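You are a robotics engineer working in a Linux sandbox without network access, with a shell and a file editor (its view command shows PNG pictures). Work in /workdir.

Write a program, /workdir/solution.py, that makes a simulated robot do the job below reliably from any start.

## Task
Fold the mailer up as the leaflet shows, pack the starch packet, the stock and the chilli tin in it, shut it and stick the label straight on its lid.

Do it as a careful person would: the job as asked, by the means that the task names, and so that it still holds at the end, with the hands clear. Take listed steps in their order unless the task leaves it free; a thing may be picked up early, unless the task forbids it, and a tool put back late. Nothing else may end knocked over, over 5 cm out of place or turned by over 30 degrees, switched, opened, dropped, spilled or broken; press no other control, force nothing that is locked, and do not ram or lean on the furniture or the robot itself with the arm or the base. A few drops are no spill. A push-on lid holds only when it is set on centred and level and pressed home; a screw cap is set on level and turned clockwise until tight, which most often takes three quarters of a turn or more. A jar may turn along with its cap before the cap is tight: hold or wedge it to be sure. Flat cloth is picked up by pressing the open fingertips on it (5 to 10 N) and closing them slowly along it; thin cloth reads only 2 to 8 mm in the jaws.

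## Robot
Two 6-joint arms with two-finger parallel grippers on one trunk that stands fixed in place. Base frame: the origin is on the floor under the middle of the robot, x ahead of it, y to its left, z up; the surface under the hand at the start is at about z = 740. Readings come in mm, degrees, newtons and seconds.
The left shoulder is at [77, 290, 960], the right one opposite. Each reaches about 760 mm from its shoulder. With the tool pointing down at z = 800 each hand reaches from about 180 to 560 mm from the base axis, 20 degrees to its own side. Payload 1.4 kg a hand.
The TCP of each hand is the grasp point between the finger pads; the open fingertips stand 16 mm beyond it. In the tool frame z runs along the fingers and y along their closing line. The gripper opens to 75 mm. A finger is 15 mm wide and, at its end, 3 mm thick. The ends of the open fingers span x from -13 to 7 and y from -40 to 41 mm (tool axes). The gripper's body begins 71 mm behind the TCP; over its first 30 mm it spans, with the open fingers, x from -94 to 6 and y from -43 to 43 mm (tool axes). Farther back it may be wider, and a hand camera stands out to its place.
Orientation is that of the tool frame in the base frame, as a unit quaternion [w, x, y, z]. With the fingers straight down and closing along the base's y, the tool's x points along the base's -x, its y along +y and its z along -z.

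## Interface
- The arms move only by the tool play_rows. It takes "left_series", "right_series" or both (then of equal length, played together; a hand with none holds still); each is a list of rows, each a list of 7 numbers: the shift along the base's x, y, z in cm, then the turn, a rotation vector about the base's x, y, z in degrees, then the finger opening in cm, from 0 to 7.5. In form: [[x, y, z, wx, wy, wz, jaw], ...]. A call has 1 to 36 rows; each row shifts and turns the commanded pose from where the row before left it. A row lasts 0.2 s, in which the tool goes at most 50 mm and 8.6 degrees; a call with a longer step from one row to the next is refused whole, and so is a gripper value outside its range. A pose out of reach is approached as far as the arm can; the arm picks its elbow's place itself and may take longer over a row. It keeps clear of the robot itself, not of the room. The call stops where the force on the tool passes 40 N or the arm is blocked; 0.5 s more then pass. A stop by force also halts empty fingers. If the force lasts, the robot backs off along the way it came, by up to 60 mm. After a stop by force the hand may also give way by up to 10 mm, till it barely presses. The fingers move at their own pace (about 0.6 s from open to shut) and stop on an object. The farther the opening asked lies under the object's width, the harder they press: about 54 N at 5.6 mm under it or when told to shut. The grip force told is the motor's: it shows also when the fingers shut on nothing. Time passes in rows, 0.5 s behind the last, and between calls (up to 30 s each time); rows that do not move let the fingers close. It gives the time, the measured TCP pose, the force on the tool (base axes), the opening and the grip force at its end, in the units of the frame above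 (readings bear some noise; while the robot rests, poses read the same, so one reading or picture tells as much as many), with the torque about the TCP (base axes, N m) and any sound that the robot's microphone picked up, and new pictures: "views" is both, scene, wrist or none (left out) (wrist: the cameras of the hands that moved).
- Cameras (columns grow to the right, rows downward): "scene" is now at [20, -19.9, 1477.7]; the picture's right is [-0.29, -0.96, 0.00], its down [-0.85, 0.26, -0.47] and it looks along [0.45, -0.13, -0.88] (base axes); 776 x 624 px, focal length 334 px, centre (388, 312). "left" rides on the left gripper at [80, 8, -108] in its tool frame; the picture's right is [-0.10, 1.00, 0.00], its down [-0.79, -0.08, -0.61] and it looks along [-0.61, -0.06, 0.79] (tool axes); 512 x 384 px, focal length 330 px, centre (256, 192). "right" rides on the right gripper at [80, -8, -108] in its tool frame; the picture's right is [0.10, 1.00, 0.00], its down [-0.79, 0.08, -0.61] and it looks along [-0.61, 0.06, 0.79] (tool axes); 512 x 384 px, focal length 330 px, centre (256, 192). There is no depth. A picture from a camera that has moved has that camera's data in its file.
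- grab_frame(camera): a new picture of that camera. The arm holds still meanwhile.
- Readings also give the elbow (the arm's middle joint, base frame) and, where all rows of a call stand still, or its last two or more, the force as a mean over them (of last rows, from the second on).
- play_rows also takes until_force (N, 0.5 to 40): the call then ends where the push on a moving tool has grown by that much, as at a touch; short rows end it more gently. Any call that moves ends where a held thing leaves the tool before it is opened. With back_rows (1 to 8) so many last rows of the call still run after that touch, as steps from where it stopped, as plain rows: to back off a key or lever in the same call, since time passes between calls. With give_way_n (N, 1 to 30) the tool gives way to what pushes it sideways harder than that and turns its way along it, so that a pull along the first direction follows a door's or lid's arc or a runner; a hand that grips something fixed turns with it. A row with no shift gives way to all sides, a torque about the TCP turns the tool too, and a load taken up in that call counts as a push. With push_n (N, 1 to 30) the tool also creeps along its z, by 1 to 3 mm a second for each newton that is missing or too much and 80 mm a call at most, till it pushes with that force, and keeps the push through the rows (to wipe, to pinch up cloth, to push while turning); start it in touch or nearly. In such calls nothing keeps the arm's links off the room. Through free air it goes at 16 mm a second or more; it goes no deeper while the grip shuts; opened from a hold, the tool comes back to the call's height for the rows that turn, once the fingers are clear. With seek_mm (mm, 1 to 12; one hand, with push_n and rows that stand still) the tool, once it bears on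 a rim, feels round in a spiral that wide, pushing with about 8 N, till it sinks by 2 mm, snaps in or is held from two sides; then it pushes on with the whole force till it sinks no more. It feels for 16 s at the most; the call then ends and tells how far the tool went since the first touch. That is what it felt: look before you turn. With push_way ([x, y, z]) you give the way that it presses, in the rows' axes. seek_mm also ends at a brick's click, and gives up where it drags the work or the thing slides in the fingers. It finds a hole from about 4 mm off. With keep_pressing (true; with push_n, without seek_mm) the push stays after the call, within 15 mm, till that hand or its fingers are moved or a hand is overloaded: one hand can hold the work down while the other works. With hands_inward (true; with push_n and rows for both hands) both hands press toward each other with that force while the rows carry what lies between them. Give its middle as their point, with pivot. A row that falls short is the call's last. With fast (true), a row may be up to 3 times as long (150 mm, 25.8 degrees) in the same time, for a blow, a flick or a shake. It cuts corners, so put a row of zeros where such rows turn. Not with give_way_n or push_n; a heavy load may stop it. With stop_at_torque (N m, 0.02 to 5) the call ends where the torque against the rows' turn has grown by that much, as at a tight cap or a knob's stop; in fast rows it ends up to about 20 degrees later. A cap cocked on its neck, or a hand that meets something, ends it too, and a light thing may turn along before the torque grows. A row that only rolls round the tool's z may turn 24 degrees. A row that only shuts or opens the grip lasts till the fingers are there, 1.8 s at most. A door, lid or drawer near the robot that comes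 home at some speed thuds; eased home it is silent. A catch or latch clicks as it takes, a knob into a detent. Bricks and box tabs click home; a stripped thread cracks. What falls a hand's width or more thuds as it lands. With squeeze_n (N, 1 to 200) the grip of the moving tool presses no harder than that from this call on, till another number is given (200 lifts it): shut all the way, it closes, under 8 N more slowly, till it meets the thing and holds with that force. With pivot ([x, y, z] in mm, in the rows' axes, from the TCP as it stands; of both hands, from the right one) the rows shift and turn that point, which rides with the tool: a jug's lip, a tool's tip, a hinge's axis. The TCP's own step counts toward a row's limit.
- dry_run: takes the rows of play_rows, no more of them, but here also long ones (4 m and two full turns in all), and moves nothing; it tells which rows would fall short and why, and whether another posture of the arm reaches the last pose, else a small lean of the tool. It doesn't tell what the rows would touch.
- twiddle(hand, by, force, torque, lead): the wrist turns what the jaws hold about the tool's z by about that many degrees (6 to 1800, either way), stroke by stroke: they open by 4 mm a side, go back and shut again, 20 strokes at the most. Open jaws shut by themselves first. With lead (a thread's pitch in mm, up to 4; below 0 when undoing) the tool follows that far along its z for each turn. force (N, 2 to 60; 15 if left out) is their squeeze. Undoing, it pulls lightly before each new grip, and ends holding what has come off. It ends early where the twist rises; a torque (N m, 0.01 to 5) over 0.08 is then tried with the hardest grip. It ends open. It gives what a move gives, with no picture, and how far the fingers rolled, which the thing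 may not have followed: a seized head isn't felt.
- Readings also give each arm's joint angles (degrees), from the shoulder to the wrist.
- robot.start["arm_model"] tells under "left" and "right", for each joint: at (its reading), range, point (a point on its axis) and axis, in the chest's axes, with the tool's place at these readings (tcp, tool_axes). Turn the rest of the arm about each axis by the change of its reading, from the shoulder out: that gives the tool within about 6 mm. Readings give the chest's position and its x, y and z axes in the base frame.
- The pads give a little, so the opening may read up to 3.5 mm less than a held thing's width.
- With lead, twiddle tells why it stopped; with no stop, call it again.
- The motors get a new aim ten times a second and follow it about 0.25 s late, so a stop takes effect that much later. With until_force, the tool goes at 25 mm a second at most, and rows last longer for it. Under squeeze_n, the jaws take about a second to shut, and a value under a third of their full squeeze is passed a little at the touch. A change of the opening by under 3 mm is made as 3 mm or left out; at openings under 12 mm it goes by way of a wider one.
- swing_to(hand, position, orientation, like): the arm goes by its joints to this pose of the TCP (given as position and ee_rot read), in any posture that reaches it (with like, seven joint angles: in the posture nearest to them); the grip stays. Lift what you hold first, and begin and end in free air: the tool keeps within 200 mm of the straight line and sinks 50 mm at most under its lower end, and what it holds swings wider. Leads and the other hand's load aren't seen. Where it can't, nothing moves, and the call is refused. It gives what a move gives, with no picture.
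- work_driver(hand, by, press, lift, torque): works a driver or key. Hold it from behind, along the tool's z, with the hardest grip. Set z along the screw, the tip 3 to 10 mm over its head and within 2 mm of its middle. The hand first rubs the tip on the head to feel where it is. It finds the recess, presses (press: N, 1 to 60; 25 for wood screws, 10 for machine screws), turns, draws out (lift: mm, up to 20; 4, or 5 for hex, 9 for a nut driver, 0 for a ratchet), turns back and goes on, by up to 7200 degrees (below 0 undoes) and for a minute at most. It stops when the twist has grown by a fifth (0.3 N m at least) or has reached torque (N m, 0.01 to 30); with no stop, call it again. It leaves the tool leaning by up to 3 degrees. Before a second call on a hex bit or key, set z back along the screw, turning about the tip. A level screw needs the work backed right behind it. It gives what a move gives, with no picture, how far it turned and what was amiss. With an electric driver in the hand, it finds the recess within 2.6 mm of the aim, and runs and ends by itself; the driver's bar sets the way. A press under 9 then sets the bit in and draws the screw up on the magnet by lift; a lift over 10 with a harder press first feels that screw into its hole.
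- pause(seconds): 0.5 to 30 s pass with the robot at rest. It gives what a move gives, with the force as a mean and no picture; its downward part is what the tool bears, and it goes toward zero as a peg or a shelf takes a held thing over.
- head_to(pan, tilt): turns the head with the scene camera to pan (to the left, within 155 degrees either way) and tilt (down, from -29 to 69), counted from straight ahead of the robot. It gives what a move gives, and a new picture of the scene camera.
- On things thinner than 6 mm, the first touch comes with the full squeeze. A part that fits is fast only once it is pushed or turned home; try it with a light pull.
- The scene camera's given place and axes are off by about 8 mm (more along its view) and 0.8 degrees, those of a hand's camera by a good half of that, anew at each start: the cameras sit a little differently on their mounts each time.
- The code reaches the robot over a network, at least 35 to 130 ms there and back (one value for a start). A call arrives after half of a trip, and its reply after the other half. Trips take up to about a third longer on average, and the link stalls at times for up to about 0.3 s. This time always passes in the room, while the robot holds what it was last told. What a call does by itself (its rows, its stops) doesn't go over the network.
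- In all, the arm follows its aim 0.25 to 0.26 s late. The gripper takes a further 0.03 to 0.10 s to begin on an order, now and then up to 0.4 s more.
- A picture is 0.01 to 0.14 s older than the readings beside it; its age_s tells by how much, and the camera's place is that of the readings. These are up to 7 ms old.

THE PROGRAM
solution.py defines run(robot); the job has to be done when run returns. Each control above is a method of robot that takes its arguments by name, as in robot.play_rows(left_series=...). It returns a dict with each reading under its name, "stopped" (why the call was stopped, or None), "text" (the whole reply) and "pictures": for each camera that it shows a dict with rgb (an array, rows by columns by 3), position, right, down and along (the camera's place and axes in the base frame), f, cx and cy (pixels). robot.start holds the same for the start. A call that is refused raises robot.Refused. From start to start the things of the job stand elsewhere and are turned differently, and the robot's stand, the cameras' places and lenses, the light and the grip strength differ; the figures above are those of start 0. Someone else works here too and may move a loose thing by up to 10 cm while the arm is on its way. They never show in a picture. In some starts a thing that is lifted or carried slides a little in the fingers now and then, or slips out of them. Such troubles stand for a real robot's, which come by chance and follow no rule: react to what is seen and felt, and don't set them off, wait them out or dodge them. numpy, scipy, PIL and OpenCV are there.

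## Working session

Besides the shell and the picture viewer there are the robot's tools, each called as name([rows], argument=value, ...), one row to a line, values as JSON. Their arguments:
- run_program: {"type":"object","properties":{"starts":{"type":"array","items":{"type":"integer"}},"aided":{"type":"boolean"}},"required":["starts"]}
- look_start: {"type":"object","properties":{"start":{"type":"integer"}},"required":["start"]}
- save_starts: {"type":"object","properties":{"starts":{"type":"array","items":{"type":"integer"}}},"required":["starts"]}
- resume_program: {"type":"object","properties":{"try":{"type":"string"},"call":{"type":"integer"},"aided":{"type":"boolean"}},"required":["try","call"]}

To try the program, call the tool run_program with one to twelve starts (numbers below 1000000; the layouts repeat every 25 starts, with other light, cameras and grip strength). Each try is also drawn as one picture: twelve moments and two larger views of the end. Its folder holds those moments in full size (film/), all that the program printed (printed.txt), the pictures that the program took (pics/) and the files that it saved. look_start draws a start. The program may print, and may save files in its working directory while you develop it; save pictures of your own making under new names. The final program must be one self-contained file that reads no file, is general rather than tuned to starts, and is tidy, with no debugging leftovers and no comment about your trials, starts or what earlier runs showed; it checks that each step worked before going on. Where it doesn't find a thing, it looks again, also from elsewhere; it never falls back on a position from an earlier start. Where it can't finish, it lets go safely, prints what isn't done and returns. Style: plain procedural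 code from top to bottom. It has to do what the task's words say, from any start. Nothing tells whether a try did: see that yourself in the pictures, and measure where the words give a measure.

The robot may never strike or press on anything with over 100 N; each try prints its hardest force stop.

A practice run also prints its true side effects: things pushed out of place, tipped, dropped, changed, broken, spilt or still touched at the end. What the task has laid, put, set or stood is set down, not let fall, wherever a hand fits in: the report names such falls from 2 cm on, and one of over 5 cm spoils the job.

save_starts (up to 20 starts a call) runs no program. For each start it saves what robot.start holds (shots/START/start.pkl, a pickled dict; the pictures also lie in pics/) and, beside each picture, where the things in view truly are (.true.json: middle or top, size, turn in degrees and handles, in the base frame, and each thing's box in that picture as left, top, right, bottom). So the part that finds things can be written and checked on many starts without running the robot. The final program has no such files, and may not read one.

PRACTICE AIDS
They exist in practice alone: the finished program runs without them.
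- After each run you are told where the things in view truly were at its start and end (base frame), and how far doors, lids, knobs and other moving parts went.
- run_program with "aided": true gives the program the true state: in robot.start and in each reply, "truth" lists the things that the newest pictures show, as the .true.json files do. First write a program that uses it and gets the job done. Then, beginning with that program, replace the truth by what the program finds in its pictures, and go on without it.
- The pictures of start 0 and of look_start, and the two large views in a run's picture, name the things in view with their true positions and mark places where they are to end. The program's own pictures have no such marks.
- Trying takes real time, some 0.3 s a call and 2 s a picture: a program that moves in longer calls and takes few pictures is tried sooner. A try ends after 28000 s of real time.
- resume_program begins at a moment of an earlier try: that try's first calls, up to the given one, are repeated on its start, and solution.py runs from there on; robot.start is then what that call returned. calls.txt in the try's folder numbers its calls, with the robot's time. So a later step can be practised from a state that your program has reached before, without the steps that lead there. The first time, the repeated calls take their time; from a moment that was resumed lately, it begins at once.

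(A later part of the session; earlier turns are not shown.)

```bash
cd /workdir && cat src/p8.py src/p9.py
```

```text
# ---------------------------------------------------------------- lid

def bend_wing(side):
    """Pinches a wing and rolls it forward, which breaks its stiff crease."""
    def aim(a, jaw=0):
        c, s = cos_sin(a)
        return pose(side, [61.5 - 34 * s, 102 + 34 * c, 138], spin(2, a) @ tool(-90, 55, -90), jaw, frame=lid_frame())

    wing, now = ('wing', side), angle(('wing', side))
    if now > 25:
        return
    move({side: rise(side, 170) + [pose(side, [0, 290, 190], tool(-40, 35, -90), 44), backed(aim(now, 44), 90), backed(aim(now, 44), 60)]}, free=True)
    move({side: [aim(now, 44)] + [aim(now)] * 4}, 14, squeeze_n=200)
    require(holds_card(side), 'the fingers missed a wing')
    for a in np.linspace(now, 90, 7):
        move({side: [aim(a)]}, 10)
    move({side: [aim(a) for a in (70, 50)]}, 12)
    let_go(side, 44, 75)
    move({side: [raised(S['aim'][side], 25)]}, free=True, views='both')
    observe({wing: (42, 10), 'lid': (angle('lid'), 4)}, {wing: (5, 10), 'lid': (angle('lid'), 4)})
    require(angle(wing) > 25, 'a wing does not bend')


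def wing_tool(side):
    """The left hand keeps its camera on top, so that its fingers stay below the tuck flap."""
    return tool(90 * side, 60, -90)


def wing_aim(side, a, jaw, force=0, gap=3, r=42):
    """Jaws from the side; the front finger is outside a wing at angle a, the other one behind the lid."""
    c, s = cos_sin(a)
    return pose(side, [61.5 - r * s + gap * c, 102 + r * c + gap * s, 138], wing_tool(side), jaw, side, [-force * c, -force * s, 0], lid_frame())


def squeeze_wing(side):
    """Sweeps a wing in and squeezes it flat against the lid, so that it springs back to a little past square."""
    bend_wing(side)
    now = min(angle(('wing', side)), 95)
    start = wing_aim(side, now, 60, 0, 24)
    move({side: rise(side, 170) + [pose(side, [0, 300, 180], tool(15 * side, 35, -90), 60)] * (side == LEFT) + [backed(start, 120), backed(start, 65)]}, free=True)
    move({side: [start, wing_aim(side, now, 60, 0, 10)]}, 12)
    stages = [(45, 60, 1.5), (70, 60, 2), (90, 60, 2.5), (110, 56, 3), (130, 46, 3)]
    move({side: [wing_aim(side, *stage) for stage in stages if stage[0] > now]}, 7)
    keep_up(side)
    shut = pose(side, [58.5, 64, 138], wing_tool(side), 0, frame=lid_frame())
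    move({side: [wing_aim(side, 150, 34, 2), wing_aim(side, 165, 22, 1)] + [shut] * 5}, 7, squeeze_n=200)
    require(3.5 < opening(side) < 12, 'the fingers missed a wing')
    S['mailer'][slot(('wing', side))] = 172


def hold_lid():
    """The left hand takes the lid by its folded wing, while the right one holds the mailer."""
    if LEFT in S['holds']:
        return
    if RIGHT not in S['holds']:
        hold_side_wall(RIGHT)
    carry([RIGHT], roomy_place(368, 0, [0], rear=65, wide=116))
    hold(RIGHT, 12)
    look()
    squeeze_wing(LEFT)
    let_go(RIGHT, 40, 70)
    S['holds'] = {LEFT: S['aim'][LEFT]}
    move({RIGHT: rise(RIGHT)})
    look({'lid': (angle('lid'), 4)})


def fold_right_wing():
    def aim(u, v, z, jaw):
        return pose(RIGHT, [u, v, z], wing_tool(RIGHT), jaw, 1, frame=lid_frame())

    hold_lid()
    squeeze_wing(RIGHT)
    S['reply'] = S['robot'].pause(seconds=2)
    move({RIGHT: [aim(65, 64, 138, jaw) for jaw in (14, 28, 42, 56, 70, 70)] + [aim(70, 110, 163, 72), aim(70, 210, 188, 72)]}, 14)
    look({('wing', RIGHT): (96, 8)}, {('wing', RIGHT): (40, 25)})
    require(angle(('wing', RIGHT)) > 88, 'the right wing does not stay in')


def bend_tuck():
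    """Pinches the tuck flap and rolls it forward, which breaks its stiff crease."""
    def aim(a, jaw=0):
        c, s = cos_sin(a)
        return pose(RIGHT, [61.5 - 28 * s, 55, 194.5 + 28 * c], spin(1, -a) @ tool(-90, 45, -90), jaw, frame=lid_frame())

    hold_lid()
    now = angle('tuck')
    move({RIGHT: [pose(RIGHT, [30, 220, 260], tool(-45, 45, -90), 50), backed(aim(now, 50), 100)]}, free=True)
    move({RIGHT: [aim(now, 50)] + [aim(now)] * 4}, 14, squeeze_n=200)
    require(holds_card(RIGHT), 'the fingers missed the tuck flap')
    move({RIGHT: [aim(a) for a in np.linspace(now, 86, 7)]}, 8)
    move({RIGHT: [aim(a) for a in (75, 60, 48)]}, 12)
    let_go(RIGHT, 44, 80)
    move({RIGHT: [backed(S['aim'][RIGHT], 30)]}, free=True, views='both')
    observe({'tuck': (42, 10)}, {'tuck': (5, 10)})
    require(angle('tuck') > 28, 'the tuck flap does not bend')


def gape():
    return 180 - angle('back') - angle('lid')


def tuck_aim(a, forward, jaw, force=0, gap=2, r=43):
    """The lower finger on the tuck flap, which is bent by a."""
    (lid_c, lid_s), (c, s) = cos_sin(gape()), cos_sin(a + 90 - gape())
    point = [61.5 - 120 * lid_c - r * s + gap * c, 40, 74.5 + 120 * lid_s + r * c + gap * s]
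    return pose(RIGHT, point, spin(1, -forward) @ tool(-90, 30, -90), jaw, -1, [-force * c, 0, -force * s])


def corner_aim(a, r=42):
    """Jaws round the lid's front edge: one finger holds the tuck flap in, the other lies on the lid."""
    aim = tuck_aim(a, a / 2 - gape(), 2 * r * cos_sin(90 - a / 2)[1] + 3, r=r)
    return (*aim[:3], mailer_frame()[1] @ spin(1, gape() - a / 2) @ [0, 0, -2.5])


def lid_aim(gape, forward, jaw, force=0, gap=1.5):
    """The upper finger on the lid, near its front edge."""
    c, s = cos_sin(gape)
    return pose(RIGHT, [61.5 - 90 * c + gap * s, 40, 74.5 + 90 * s + gap * c], spin(1, -forward) @ tool(-90, 30, -90), jaw, 1, [-force * s, 0, -force * c])


def fold_tuck_under():
    """The left hand leans the lid forward and bears against the right one, which bends the tuck flap under it and grips both."""
    def push(aims, speed, tuck):
        move({RIGHT: aims, LEFT: [(*leaned[:3], leaned[3] - aim[3] * [1, 1, 0]) for aim in aims]}, speed, rest=1, views='both')
        observe({'lid': (angle('lid') + 1, 4), 'tuck': (tuck, 10)}, shift=10)

    held, now = S['aim'][LEFT], min(angle('tuck'), 70)
    move({LEFT: [swung(held, [61.5, 0, 74.5], [0, -a, 0], 6) for a in np.linspace(0, gape() - 47, 6)],
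          RIGHT: [pose(RIGHT, [0, 200, 280], tool(-80, 35, -90), 70)]}, 9, views='both')
    observe({'lid': (43, 5)}, shift=10)
    leaned = S['holds'][LEFT] = S['aim'][LEFT]
    move({RIGHT: [tuck_aim(now, 10, 70, 0, 65), tuck_aim(now, 10, 70, 0, 35)]}, free=True)
    move({RIGHT: [tuck_aim(now, 10, 70)]}, 8)
    push([tuck_aim(a, np.interp(a, [50, 115], [10, 20]), np.interp(a, [90, 115], [70, 58]), np.interp(a, [45, 90], [0, 5])) for a in np.arange(now, 116, 7)], 7, 103)
    push([corner_aim(a) for a in (118, 124, 130)], 5, 122)
    for a in (137, 144):
        if angle('tuck') < 121:
            push([corner_aim(a)] * 2, 5, angle('tuck') + 6)
    require(angle('tuck') > 108, 'the tuck flap does not come under the lid')


def shut_lid():
    """The right hand takes lid and tuck flap down until the flap is inside the front wall, and then presses the lid home."""
    hold_lid()
    fold_tuck_under()
    held = S['holds'].pop(LEFT)
    move({LEFT: [backed(held, far, jaw) for far, jaw in ((0, 10), (5, 24), (20, 36), (45, 44), (100, 44))]}, 10, views='both')
    observe({'lid': (angle('lid'), 5), 'tuck': (angle('tuck'), 6), ('wing', LEFT): (104, 5)}, shift=8)
    (p, R), jaw, start = measured(RIGHT), S['aim'][RIGHT][2], gape()
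    move({RIGHT: [swung((p, R, jaw), [61.5, 0, 74.5], [0, -a, 0], 2.5) for a in np.linspace(0, start - 21, 6)]}, 5, rest=1)
    move({RIGHT: [lid_aim(20, 28, 50, 2), lid_aim(19, 10, 64, 2), lid_aim(18, 0, 72, 2)]}, 6, views='both')
    observe({'lid': (71, 6), 'tuck': (100, 4), ('wing', LEFT): (104, 3)}, {'lid': (62, 10), 'tuck': (65, 12), ('wing', LEFT): (104, 3)}, shift=8)
    require(angle('tuck') > 88, 'the tuck flap misses the mailer')
    move({RIGHT: [lid_aim(8, -5, 72, 3), lid_aim(0, -8, 72, 5)] + [lid_aim(0, -8, 72, 12)] * 8 + [lid_aim(0, -8, 72)]}, 4)
    move({RIGHT: [lid_aim(0, -8, 72, 0, 60)]}, 15)
    look({'lid': (90, 3), 'tuck': (90, 2)}, {'lid': (75, 8), 'tuck': (99, 3)})
    require(angle('lid') > 85, 'the lid does not stay shut')


# ---------------------------------------------------------------- label

LABEL = block(95, 66, 0)
LID_TOP = 76.0


def white(view):
    """Where the picture is bright and neither card nor wood."""
    foreign, blue = foreign_mask(view['rgb'], S['warm'][view['camera']]), view['rgb'][..., 2]
    brightest = cv2.dilate(cv2.blur(blue, (3, 3)), np.ones((21, 21), np.uint8))
    return foreign * (blue > np.maximum(0.75 * np.median(blue[foreign == 0]), 0.64 * brightest)).astype(np.uint8)


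def find_label(middle=(400, -400, TABLE + 75), extent=(440, 520)):
    """Middle and heading of a white rectangle of the label's size on a level area, or None."""
    for view in fresh_views()[::-1]:
        sheet = flattened(view, 255 * white(view), (middle, np.eye(3)), *extent) > 127
        sheet = cv2.morphologyEx(sheet.astype(np.uint8), cv2.MORPH_CLOSE, np.ones((5, 5), np.uint8))
        sheet = cv2.morphologyEx(cv2.fillPoly(sheet, patches(sheet), 1), cv2.MORPH_OPEN, cv2.getStructuringElement(cv2.MORPH_ELLIPSE, (15, 15)))
        for cells in patches(sheet):
            points = middle + np.c_[cells[:, ::-1] - np.subtract(extent, 1) / 2, np.zeros(len(cells))]
            centre, heading, length, width = footprint(view, project(view, points), middle[2])
            if abs(length - 94) < 9 and abs(width - 65) < 7 and cv2.contourArea(cells) > 0.8 * length * width:
                scale = np.clip((95 + 66) / (length + width + 2), 0.97, 1.03) if view['camera'] else 1
                return view['position'] + scale * (centre - view['position']), heading
    return None


def turn_mailer():
    """Turns the shut mailer to the left, where the right wrist can lay the label along it."""
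    goal = roomy_place(400, -5, [22], rear=65, wide=116)
    for _ in range(5):
        start = place_of(S['mailer'])
        if (np.abs(start - goal) < [18, 25, 5]).all():
            return
        drag(np.array([start, (start + goal) / 2, goal]), [0, 92, LID_TOP + 1])
    raise Trouble('the mailer does not slide into place')


def take_label():
    """Pinches the end that stands out of the feeder, and peels the label off."""
    def aim(label, along, up, lean, jaw):
        R = spin(2, label[1]) @ tool(-90, lean)
        return label[0] + spin(2, label[1]) @ [along, 0, up] - R @ TIP, R, jaw, NO_PUSH

    label = close_in(RIGHT, find_label, lambda label: aim(label, -60, 55, 25, 72))
    lean = next((lean for lean in range(55, 25, -5) if leeway(RIGHT, aim(label, -55, 10, lean, 0)) > 4), 25)
    move({RIGHT: [aim(label, -72, 28, lean, 34)]}, 15, free=True)
    move({RIGHT: [aim(label, -37, 3, lean, 34)]}, 8, rest=1)
    keep_up(RIGHT, 9)
    move({RIGHT: [aim(label, -37, 3, lean, jaw) for jaw in (24, 14, 0, 0, 0, 0)]}, squeeze_n=200)
    move({RIGHT: [aim(label, -41, 20, lean, 0), aim(label, -45, 50, lean, 0), aim(label, -45, 110, lean, 0)]}, 7)


def held_label():
    """Frame of the label in the right hand, as the left hand's camera sees it, or None."""
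    view, (p, R) = plain_view(LEFT), measured(RIGHT)
    axes = R @ np.array([[0, 0, 1], [1, 0, 0], [0, 1, 0]]).T @ spin(1, 4)
    expected = p + R @ TIP + 38 * axes[:, 0], axes
    fits = [fit_outline(view, pixels, LABEL, expected, [6, 6, 4, 2, 6, 12]) for pixels in patches(white(view))]
    misfit, frame = min(fits, key=lambda fit: fit[0], default=(np.inf, None))
    return frame if misfit < 4 else None


def stick_label():
    """The right hand lays the label's far end on the lid and lowers the rest; the left one holds it, then presses it down all over."""
    def hover(lean):
        return pose(RIGHT, [-19, 15, 160], tool(90, lean), 0)

    def layer(slope):
        c, s = cos_sin(slope)
        return origin + axes @ [49 - length * c, -15 + offset, LID_TOP - 3 + length * s] - R @ TIP, R, 0, NO_PUSH

    def presser(u, z, R, jaw, force=0):
        return pose(LEFT, [u, -15, LID_TOP + z], R, jaw, 0, -force * UP)

    lean = next((lean for lean in (60, 55, 50) if leeway(RIGHT, pose(RIGHT, [-50, 15, 84], tool(90, lean), 0)) > 6), 45)
    move({RIGHT: [pose(RIGHT, [-20, 220, 190], tool(90, 45), 0), hover(lean)], LEFT: [pose(LEFT, [35, 75, 200], tool(-90, 3, -90), 74)]}, 25, free=True, views='both')
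    observe()
    label = held_label()
    require(label, 'the label is not in the fingers')
    (origin, axes), (p, R) = mailer_frame(), measured(RIGHT)
    skew = spin(2, -np.degrees(np.arctan2(*(axes.T @ label[1][:, 0])[1::-1])))
    span = axes.T @ skew @ (label[0] + 47.5 * label[1][:, 0] - p - R @ TIP)
    R, length, offset, slope = skew @ R, np.clip(np.hypot(span[0], span[2]), 78, 91), -span[1], np.degrees(np.arctan2(-span[2], span[0]))
    move({RIGHT: [raised(layer(slope), 14)]}, 12, free=True)
    move({RIGHT: [layer(a) for a in (slope, slope, 26, 16, 10, 6)]}, 5, rest=1)
    sideways = tool(-90, 25, -90)
    move({LEFT: [presser(28, 55, sideways, 24), presser(28, 20, sideways, 24)]}, 20, free=True)
    move({LEFT: [presser(28, 0, sideways, 24), presser(28, 0, sideways, 24, 7)]}, 5, rest=1)
    laid = layer(6)
    move({RIGHT: [(laid[0] + jaw / 2 * R[:, 1] * np.sign(R[2, 1]) - back * axes[:, 0], R, jaw, NO_PUSH)
                  for jaw, back in ((6, 0), (14, 0), (16, 0), (16, 0), (16, 12), (16, 40))]}, 4)
    move({RIGHT: rise(RIGHT, 160) + [park(RIGHT)], LEFT: [presser(28, 0, sideways, 24, 7)]})
    move({LEFT: [presser(28, 0, sideways, 24), presser(28, 25, sideways, 24), presser(20, 25, tool(0, 5), 48)]}, 15, free=True)
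    for u in (8, -15, -38, 40):
        move({LEFT: [presser(u, z, tool(0, 5), 48, force) for z, force in ((16, 0), (0, 0), (0, 8), (0, 8), (0, 0), (16, 0))]}, 8)
    look()
    label = find_label(mailer_frame()[0] + LID_TOP * UP, (170, 260))
    require(label and abs(label[1] - S['mailer'][5]) < 7, 'the label does not lie straight on the lid')


# ---------------------------------------------------------------- the job

STEPS = [('find the blank', survey),
         ('lay the blank straight', align_blank),
         ('fold the left back ear', lambda: fold_back_ear(LEFT)),
         ('fold the right back ear', lambda: fold_back_ear(RIGHT)),
         ('raise the back wall', raise_back_wall),
         ('raise the front wall', raise_front_wall),
         ('fold the first front ear', lambda: fold_front_ear(next(iter(S['holds'])))),
         ('fold the second front ear', lambda: fold_front_ear(next(iter(S['holds'])))),
         ('stand the back wall upright', hold_back_wall),
         ('fold the left side wall', lambda: fold_side_wall(LEFT)),
         ('hold the left side wall', lambda: hold_side_wall(LEFT)),
         ('fold the right side wall', lambda: fold_side_wall(RIGHT)),
         ('pack the starch packet', lambda: pack('starch packet')),
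         ('pack the stock', lambda: pack('stock')),
         ('pack the chilli tin', lambda: pack('chilli tin')),
         ('fold the wings', fold_right_wing),
         ('bend the tuck flap', bend_tuck),
         ('shut the lid', shut_lid),
         ('turn the mailer', turn_mailer),
         ('take the label', take_label),
         ('stick the label on', stick_label)]


def attempt(name, step):
    for S['tries'] in range(6):
        try:
            return step()
        except Trouble as t:
            if S['tries'] == 5 or 'back ear does not' not in str(t):
                raise


def begin(robot):
    S.update(robot=robot, reply=robot.start, command={}, aim={}, lead={}, warm={}, holds={}, clicks=0, errors=np.zeros((3, 12)),
             mailer=np.zeros(VIEWS), random=np.random.default_rng(0))
    for side in HANDS:
        rebase(side, opening(side))


def run(robot):
    begin(robot)
    for name, step in STEPS:
        attempt(name, step)
```

```bash
cd /workdir && cat src/p5.py src/p6.py
```

```text
# ---------------------------------------------------------------- grips

def unit(vector):
    return vector / (np.linalg.norm(vector) + 1e-9)


def hold(side, force):
    """Presses the mailer to the table where this hand has it."""
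    S['holds'] = {side: pressing(S['aim'][side], force)}
    move({side: [S['holds'][side]]}, 5)


def hold_down(side, u, v, R, jaw, force=20):
    """Holds the card to the table with both fingertips."""
    move({side: rise(side) + [pose(side, [u, v, 130], R, jaw), pose(side, [u, v, 25], R, jaw)]}, free=True)
    move({side: [pose(side, [u, v, 3], R, jaw)]}, 5)
    hold(side, force)


def hold_by_side_panel(side):
    hold_down(side, -25, 182, tool(0, 5), 46)


def keep_up(side, limit=18):
    require(np.linalg.norm(tip_error(side)) < limit, 'a hand is held back')


def holds_card(side):
    return 0.8 < opening(side) < 12


def pinch(side, aim, far=70):
    move({side: [backed(aim, far, 36), backed(aim, 45, 36)]}, free=True)
    move({side: [backed(aim, 0, 36)] + [backed(aim, 0, 0)] * 4}, 12, squeeze_n=200)
    require(holds_card(side), 'the fingers missed the card')


def let_go(side, jaw=36, far=80):
    aim = S['aim'][side]
    S['holds'].pop(side, None)
    move({side: [backed(aim, 0)] * 2 + [backed(aim, 0, jaw)] * 3 + [backed(aim, far, jaw)]}, 20)


def place_of(x):
    return x[[0, 1, 5]]


def frame_at(place):
    return np.array([*place[:2], TABLE]), spin(2, place[2])


def carry(hands, goal):
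    """Takes the mailer, held by these hands, to a place (x, y, yaw) on the table."""
    (origin, axes), start = mailer_frame(), place_of(S['mailer'])

    def aim_at(side, share, height):
        p, R = S['aim'][side][:2]
        there, turned = frame_at(start + share * (goal - start))
        return there + turned @ axes.T @ (p - origin) + height * UP, turned @ axes.T @ R, 0, NO_PUSH

    move({side: [aim_at(side, *stage) for stage in ((0, 3), (0.33, 3), (0.67, 3), (1, 3), (1, 0))] for side in hands}, 10)
    S['mailer'][[0, 1, 5]] = goal


def flap_aim(side, hinge, out, yaw, finger, jaw, a, r, lean, inward=0, along=0):
    """A finger behind a flap at angle a, r from its level crease, pushing toward the crease and along the arc."""
    c, s = cos_sin(a)
    radial, tangent = c * np.array([*out, 0]) + s * UP, c * UP - s * np.array([*out, 0])
    R = tool(yaw, lean, np.degrees(np.arctan2(-out[1], -out[0])))
    return pose(side, np.array([*hinge, 1.5]) + r * radial, R, jaw, finger, along * tangent - inward * radial)


def fold(side, aim_at, angles, force):
    """Pushes a stiff flap through the angles, and harder where the finger lags."""
    extra = 0
    for first, last in zip(angles, angles[1:]):
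        for stroke in (np.linspace(first, last, 4)[1:], [last] * 3):
            move({side: [aim_at(a, force(a) + extra) for a in stroke]}, 8)
            lag = -tip_error(side) @ unit(S['aim'][side][3])
            extra = np.clip(extra + 0.17 * lag, -2.5, 4)
            if lag < 9:
                break


# ---------------------------------------------------------------- front and back walls, ears

def drag(places, point):
    """One stroke of both hands, lightly pressed on the mailer, that takes it through three places."""
    spots = {side: [pose(side, point, tool(0, 15, -60), 50, 1, frame=frame_at(place - [0, 0, places[1, 2]])) for place in places] for side in HANDS}
    move({side: [raised(spots[side][0], 100), raised(spots[side][0], 20)] for side in HANDS}, free=True)
    move({side: [spots[side][0], pressing(spots[side][0], 4)] for side in HANDS}, 6)
    for stage in (1, 2):
        pulls = {side: 3.5 * unit(spots[side][stage][0] - spots[side][stage - 1][0]) for side in HANDS}
        move({side: [(*spot[:3], pulls[side] - 4 * UP) for spot in spots[side][stage - 1:stage + 1]] for side in HANDS}, 6, rest=1)
    for _ in range(2):
        lags = {side: -tip_error(side) * [1, 1, 0] for side in HANDS}
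        if max(map(np.linalg.norm, lags.values())) > 5:
            move({side: [(*spots[side][2][:3], S['aim'][side][3] + 0.15 * lags[side])] for side in HANDS}, 6, rest=2)
    S['mailer'][[0, 1, 5]] = places[2]
    ends = {side: (spots[side][2][0] + tip_error(side), *spots[side][2][1:]) for side in HANDS}
    move({side: [ends[side], raised(ends[side], 110)] for side in HANDS}, 25, free=True, views='both')
    observe(shift=15)


def drag_blank(goal):
    """A stroke toward the goal that keeps the flat blank clear of other things."""
    start = place_of(S['mailer'])
    share = min(1, 28 / (abs(goal[2] - start[2]) + 1e-6))
    middle, end = (roomy_place(*(start + part * (goal - start))[:2], [start[2] + part * (goal[2] - start[2])]) for part in (share / 2, share))
    drag(np.array([start, middle, goal if share == 1 else end]), [0, 105, 3])


def align_blank():
    goal, last = roomy_place(400, 0, np.arange(-12, 13, 3)), np.inf
    for _ in range(8):
        miss = np.linalg.norm((place_of(S['mailer']) - goal) * [1, 1, 3])
        if miss < 20 or (miss < 70 and miss > last - 10):
            break
        last = miss
        drag_blank(goal)
    require(abs(S['mailer'][5]) < 25, 'the blank does not slide into place')


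def back_ear_aim(side, wall, lean):
    c, s = cos_sin(wall)
    return pose(side, [61.5 + 40 * c - 25 * s, 110, 1.5 + 40 * s + 25 * c], tool(0, lean), 0)


def fold_back_ear(side):
    """Lifts a back ear's edge with a finger pad and folds it flat over, so that it springs back to upright."""
    ear, low = ('back ear', side), (15, 19, 11)[S['tries'] % 3]

    def aim(a, r, lean, inward=0, along=0):
        return flap_aim(side, (92, 110), (0, 1), 0, 1, 50, a, r, lean, inward, along)

    if angle(('back ear', -side)) > 70:
        pinch(-side, back_ear_aim(-side, 0, 0))
        hold(-side, 15)
    else:
        hold_down(-side, 70, 70, tool(0, 15), 75)
    move({side: [raised(aim(0, 68, low), 110), raised(aim(0, 68, low), 22)]}, free=True)
    move({side: [aim(0, 68, low, 0, -3)] * 2}, 4)
    move({side: [aim(0, 55, low, 0, -3), aim(0, 55, low, 7, -2)]}, 4)
    move({side: [aim(0, 55, low, 7, 1)] + [aim(a, r, lean, inward, 2) for a, r, lean, inward in
                 ((10, 55, low, 7), (20, 55, low, 7), (30, 55, 20, 6), (40, 54, 30, 5), (50, 52, 45, 3), (55, 42, 50, 1))]}, 4)
    move({side: [aim(a, 39, 50, 0, 2) for a in (70, 90, 110, 130, 150, 170)]}, 7, rest=1)
    move({side: [aim(a, 39, 50) for a in (170, 140, 110, 80, 60)] + [aim(45, 84, 40)]}, 14)
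    let_go(-side, max(36, opening(-side)))
    look({ear: (88, 8)}, {ear: (25, 20)})
    require(angle(ear) > 75, 'a back ear does not fold')


def tilt_back_wall(side, by):
    move({side: [swung(S['aim'][side], [61.5, 0, 1.5], [0, -a, 0], 2) for a in np.linspace(0, by, 7)]}, 8)


def raise_back_wall():
    """Hand over hand by its ears; on the way the hands set the blank straight."""
    pinch(LEFT, back_ear_aim(LEFT, 0, 0))
    tilt_back_wall(LEFT, 48)
    pinch(RIGHT, back_ear_aim(RIGHT, 48, 0))
    carry(HANDS, roomy_place(405, 0, np.arange(-6, 7, 3), rear=295))
    let_go(LEFT)
    tilt_back_wall(RIGHT, 47)
    tilt_back_wall(RIGHT, -47)
    let_go(RIGHT)
    look({'back': (35, 12), 'lid': (-1, 3), ('back ear', LEFT): (90, 4), ('back ear', RIGHT): (90, 4)})
    require(angle('back') > 22, 'the back wall does not stay up')


def raise_front_wall():
    """Tips the blank back to get a finger under the front wall, and folds that over until it springs back to upright."""
    side = LEFT if S['mailer'][1] > -30 else RIGHT

    def aim(a, along=0, r=50, jaw=60):
        return flap_aim(side, (-61.5, 90), (-1, 0), -90, -1, jaw, a, r, np.interp(a, [45, 100, 140, 170], [43, 50, 50, 35]), 0, along)

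    def under(u, z, lean):
        return pose(side, [u, 90, z], tool(-90, lean), 60, -1)

    def outcome(wall, width, ears):
        return {'front': (wall, width), 'back': (angle('back') - 3, 4), ('front ear', LEFT): (ears, 10), ('front ear', RIGHT): (ears, 10)}

    def holder(u, tilt=0, force=0):
        return pose(-side, [61.5, 58, 0] + spin(1, tilt) @ [u - 61.5, 0, 3], tool(0, 5), 44, 0, -force * UP)

    pinch(-side, back_ear_aim(-side, angle('back'), 35))
    tilt_back_wall(-side, -22)
    move({side: [under(-145, 125, 15), under(-140, 65, 28)]}, free=True)
    move({side: [under(-115, 32, 38), aim(42)]}, 12)
    tilt_back_wall(-side, 6)
    let_go(-side)
    move({-side: rise(-side) + [raised(holder(-20, 40), 50), holder(-20, 40)]}, free=True)
    move({-side: [holder(-20, 30), holder(-20, 18, 1)]}, 6)
    shares = np.linspace(0, 1, 11)[1:]
    move({-side: [holder(-20, 18 * (1 - share), 1 + 13 * share) for share in shares], side: [aim(42, 4.5 * share) for share in shares]}, 10)
    hold(-side, 20)
    fold(side, aim, [42, 52, 66], lambda a: 5.5)
    move({side: [aim(55, 3)] + [aim(46, 1, 50, jaw) for jaw in (60, 45, 30, 15, 0, 0, 0)]}, 16, squeeze_n=200)
    require(holds_card(side), 'the finger missed the front wall')
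    move({-side: [holder(-20), raised(holder(-20), 20), raised(holder(23), 20)]}, 12)
    move({-side: [holder(23)]}, 5)
    hold(-side, 23)
    move({side: [aim(46, 1, 50, jaw) for jaw in (15, 30, 45, 60)]})
    fold(side, aim, [46, 65, 85, 105, 125, 140], lambda a: np.interp(a, [46, 65, 140], [3, 6, 8]))
    hold(-side, 10)
    fold(side, aim, [140, 150, 160, 170], lambda a: 8 + (a - 140) * 0.37)
    move({side: [aim(a, (a - 90) * 0.08) for a in (150, 130, 110, 90)] + [aim(70, 0, 58), aim(60, 0, 105)], -side: [holder(23, 0, 20)]}, 10)
    look(outcome(90, 7, -38), outcome(55, 12, -5), outcome(10, 12, 0))
    require(angle('front') > 72, 'the front wall does not stay up')


def fold_front_ear(side):
    """Sweeps a front ear into the jaws and rolls it in against the wall, so that it springs back to point at the lid."""
    ear = 'front ear', side

    def aim(wall, a, e, jaw=0, lean=8, height=42):
        """The outer finger at angle a round the ear's crease, the jaws turned to take an ear at angle e."""
        R = spin(1, wall - 90)
        return pose(side, [-61.5, 110, 1.5] + R @ spin(2, -a) @ [-1.5 * (jaw > 0), 39, height], R @ spin(2, -e) @ tool(90, lean, -90), jaw, 1)

    if -side not in S['holds']:
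        hold_by_side_panel(-side)
    wall, now = angle('front'), angle(ear)
    first = next(e for e in np.arange(now, 90, 2) if min(leeway(side, aim(wall, now - 30, e, 66, -10)), leeway(side, aim(wall, e, e))) > 3)
    above = aim(wall, now - 30, first, 66, -10)
    move({side: rise(side, 150) + [aim(wall, now - 30, max(first, 50), 66, 0, 150), raised(above, 70), raised(above, 45)]}, free=True)
    move({side: [above, aim(wall, (now - 30 + first) / 2, first, 66, -10), aim(87, first, first, 66, 0)]
          + [aim(85, first, first, jaw) for jaw in (50, 35, 20, 8, 0, 0, 0)]}, 11, squeeze_n=200)
    require(holds_card(side), 'the fingers missed a front ear')
    move({side: [aim(83, e, e) for e in np.linspace(first, 168, 12)]}, 10, rest=8)
    move({side: [aim(84, e, e) for e in (140, 120, 100, 86)]}, 12)
    let_go(side, 36, 70)
    look({ear: (85, 8), 'front': (87, 4)}, {ear: (10, 25), 'front': (87, 5)})
    require(angle(ear) > 72, 'a front ear does not stay in')


# ---------------------------------------------------------------- side walls

def hold_back_wall():
    """The right hand stands the back wall upright by its ear; the left one hands it over."""
    if RIGHT not in S['holds']:
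        hold_by_side_panel(RIGHT)
    move({LEFT: rise(LEFT)})
    pinch(LEFT, back_ear_aim(LEFT, angle('back'), 15), 65)
    tilt_back_wall(LEFT, 54 - angle('back'))
    S['holds'].clear()
    move({RIGHT: rise(RIGHT)})
    pinch(RIGHT, back_ear_aim(RIGHT, 54, 6), 65)
    carry(HANDS, roomy_place(420, 0, np.arange(-6, 7, 3), rear=215))
    let_go(LEFT)
    move({LEFT: rise(LEFT, 170) + [park(LEFT)]})
    tilt_back_wall(RIGHT, 43)
    hold(RIGHT, 15)
    look({'back': (90, 4), 'lid': (-1, 2)})
    require(holds_card(RIGHT) and angle('back') > 70, 'the back wall does not come upright')


def lid_frame(lean=None):
    """The mailer's frame, turned about the lid's crease by as much as the lid leans forward from upright."""
    (origin, axes), (c, s) = mailer_frame(), cos_sin(angle('back'))
    R = axes @ spin(1, 90 - angle('back') - angle('lid') if lean is None else -lean)
    return origin + axes @ [61.5 + 73 * c, 0, 1.5 + 73 * s] - R @ [61.5, 0, 74.5], R


def ease_lid():
    """Pushes the lid back a little, so that the inner walls pass its wings."""
    def aim(u, force=0):
        return pose(LEFT, [u, -5, 238], tool(0, 66, -20), 0, 0, [force, 0, 0], lid_frame(0))

    move({LEFT: [pose(LEFT, [-20, 150, 238], tool(0, 45), 0), aim(20)]}, free=True)
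    move({LEFT: [aim(55), aim(80, 2), aim(128, 2), aim(128, 2), aim(70)]}, 10)
    move({LEFT: [aim(20), pose(LEFT, [-20, 150, 238], tool(0, 45), 0)]})
    look({'lid': (-11, 6), 'back': (90, 2)}, shift=8)


def hold_side_wall(side):
    def aim(z, jaw):
        return pose(side, [-10, 109.5, z], tool(0, 22), jaw)

    move({side: rise(side, 170) + [aim(170, 44), aim(110, 44)]}, free=True)
    move({side: [aim(40, 44)] + [aim(40, 0)] * 4}, 15, squeeze_n=200)
    require(6 < opening(side) < 16, 'the fingers missed a side wall')
    hold(side, 12)


def fork(side, v, z, lean, jaw, push=NO_PUSH):
    """Open jaws leaning in from the side, the inner fingertip at (v, z)."""
    return pose(side, [20, v, z], spin(0, -lean) @ tool(0, 36), jaw, -1, push)


def side_wall_aim(side, tilt, outer, inner, lean, jaw, force, r=52, gap=2):
    """The fork behind the inner wall; inner is that wall's angle to the base, and the box is tilted on its far edge."""
    point = np.array([0, 226, 1.5]) + spin(0, outer) @ [0, 73, 0] + spin(0, min(inner, outer + 85)) @ [0, 7, 0] + spin(0, inner) @ [0, r, -gap]
    _, v, z = spin(0, tilt) @ point
    return fork(side, v - 113, z, lean, jaw, force * spin(0, inner + tilt)[:, 2])


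def roll_side_wall(side):
    """The holding hand tilts the box, the other gets under the side panel and rolls it up, over and down inside."""
    held = S['holds'][-side]

    def tilted(tilt):
        return swung(held, [0, -side * 113, 0], [side * tilt, 0, 0], 15)

    def aims(*stages):
        return [side_wall_aim(side, 0, *stage) for stage in stages]

    move({-side: [tilted(tilt) for tilt in (0, 10, 20, 30)]}, 8)
    move({side: [fork(side, 290, 210, 40, 64), fork(side, 285, 150, 60, 64)]}, free=True)
    stages = np.array([(30, 0, 0, 60, 64, 0, 40, 30), (30, 8, 14, 60, 64, 0.5, 36, 2), (15, 30, 46, 58, 64, 1, 33, 2), (0, 55, 73, 55, 64, 1, 30, 2)])
    move({side: [side_wall_aim(side, *stages[0])]}, 15)
    stages = np.concatenate([np.linspace(a, b, 7)[1:] for a, b in zip(stages, stages[1:])])
    move({side: [side_wall_aim(side, *stage) for stage in stages], -side: [tilted(stage[0]) for stage in stages]}, 20, rest=1)
    move({side: aims((72, 92, 55, 64, 1.5, 24), (88, 112, 55, 64, 4, 20))}, 8)
    keep_up(side)
    move({side: aims((90, 135, 50, 64, 6, 18), (90, 160, 36, 62, 6, 18), (90, 180, 14, 60, 5.5, 24))}, 6)
    keep_up(side)
    move({side: aims((90, 200, 0, 56, 4, 40), (90, 220, 0, 52, 3, 52), (90, 232, 0, 50, 2, 62))}, 4)
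    keep_up(side)


def latch_side_wall(side):
    """The palm flattens the wall's top, the jaws bring the tabs over their slots, and as they ease the palm presses them home."""
    def aim(jaw, down, z=13):
        return pose(side, [26, 110 - max(0, jaw - 17) * 0.45, z], tool(0, 40), jaw, 0, [down / 12, 0, -down])

    S['clicks'] = 0
    for down in (23, 24, 25):
        move({side: [aim(50, 0, 22), aim(50, 0)]}, 5)
        move({side: [aim(50, down)] * 3 + [aim(jaw, down - 2) for jaw in (44, 38, 32, 32)]}, 12, contact=PALM)
        move({side: [aim(28, 0, 20)] + [aim(0, 0, 20)] * 5 + [aim(0, down)]}, 15, contact=PALM, squeeze_n=200)
        for squeeze in (10, 6, 3):
            if not S['clicks']:
                move({side: [aim(0, down)] * 3}, contact=PALM, squeeze_n=squeeze)
        move({side: [aim(15, down)] * 4 + [aim(16, 0, 16)]}, 20, contact=PALM)
        if S['clicks']:
            break
    let_go(side, 40, 70)


def fold_side_wall(side):
    if side == LEFT and angle('lid') > -5:
        ease_lid()
    roll_side_wall(side)
    latch_side_wall(side)
    move({side: rise(side, 170)})
    look({('outer', side): (90, 3), ('top', side): (90, 3), ('inner', side): (90, 3), ('front ear', side): (90, 1), ('outer', -side): (10, 8) if side == LEFT else (90, 2)},
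         {('outer', side): (40, 20), ('top', side): (30, 25), ('inner', side): (40, 25)})
    require(S['clicks'] and angle(('outer', side)) > 80, 'a side wall does not lock')
    if side == RIGHT:
        carry([LEFT], roomy_place(368, 0, [0], rear=80, wide=185))
    let_go(-side, 40)
    move({-side: rise(-side, 170)})
    look({'back': (88, 10), 'front': (89, 4)})
    require(angle('back') > 80, 'the back wall falls back')
```

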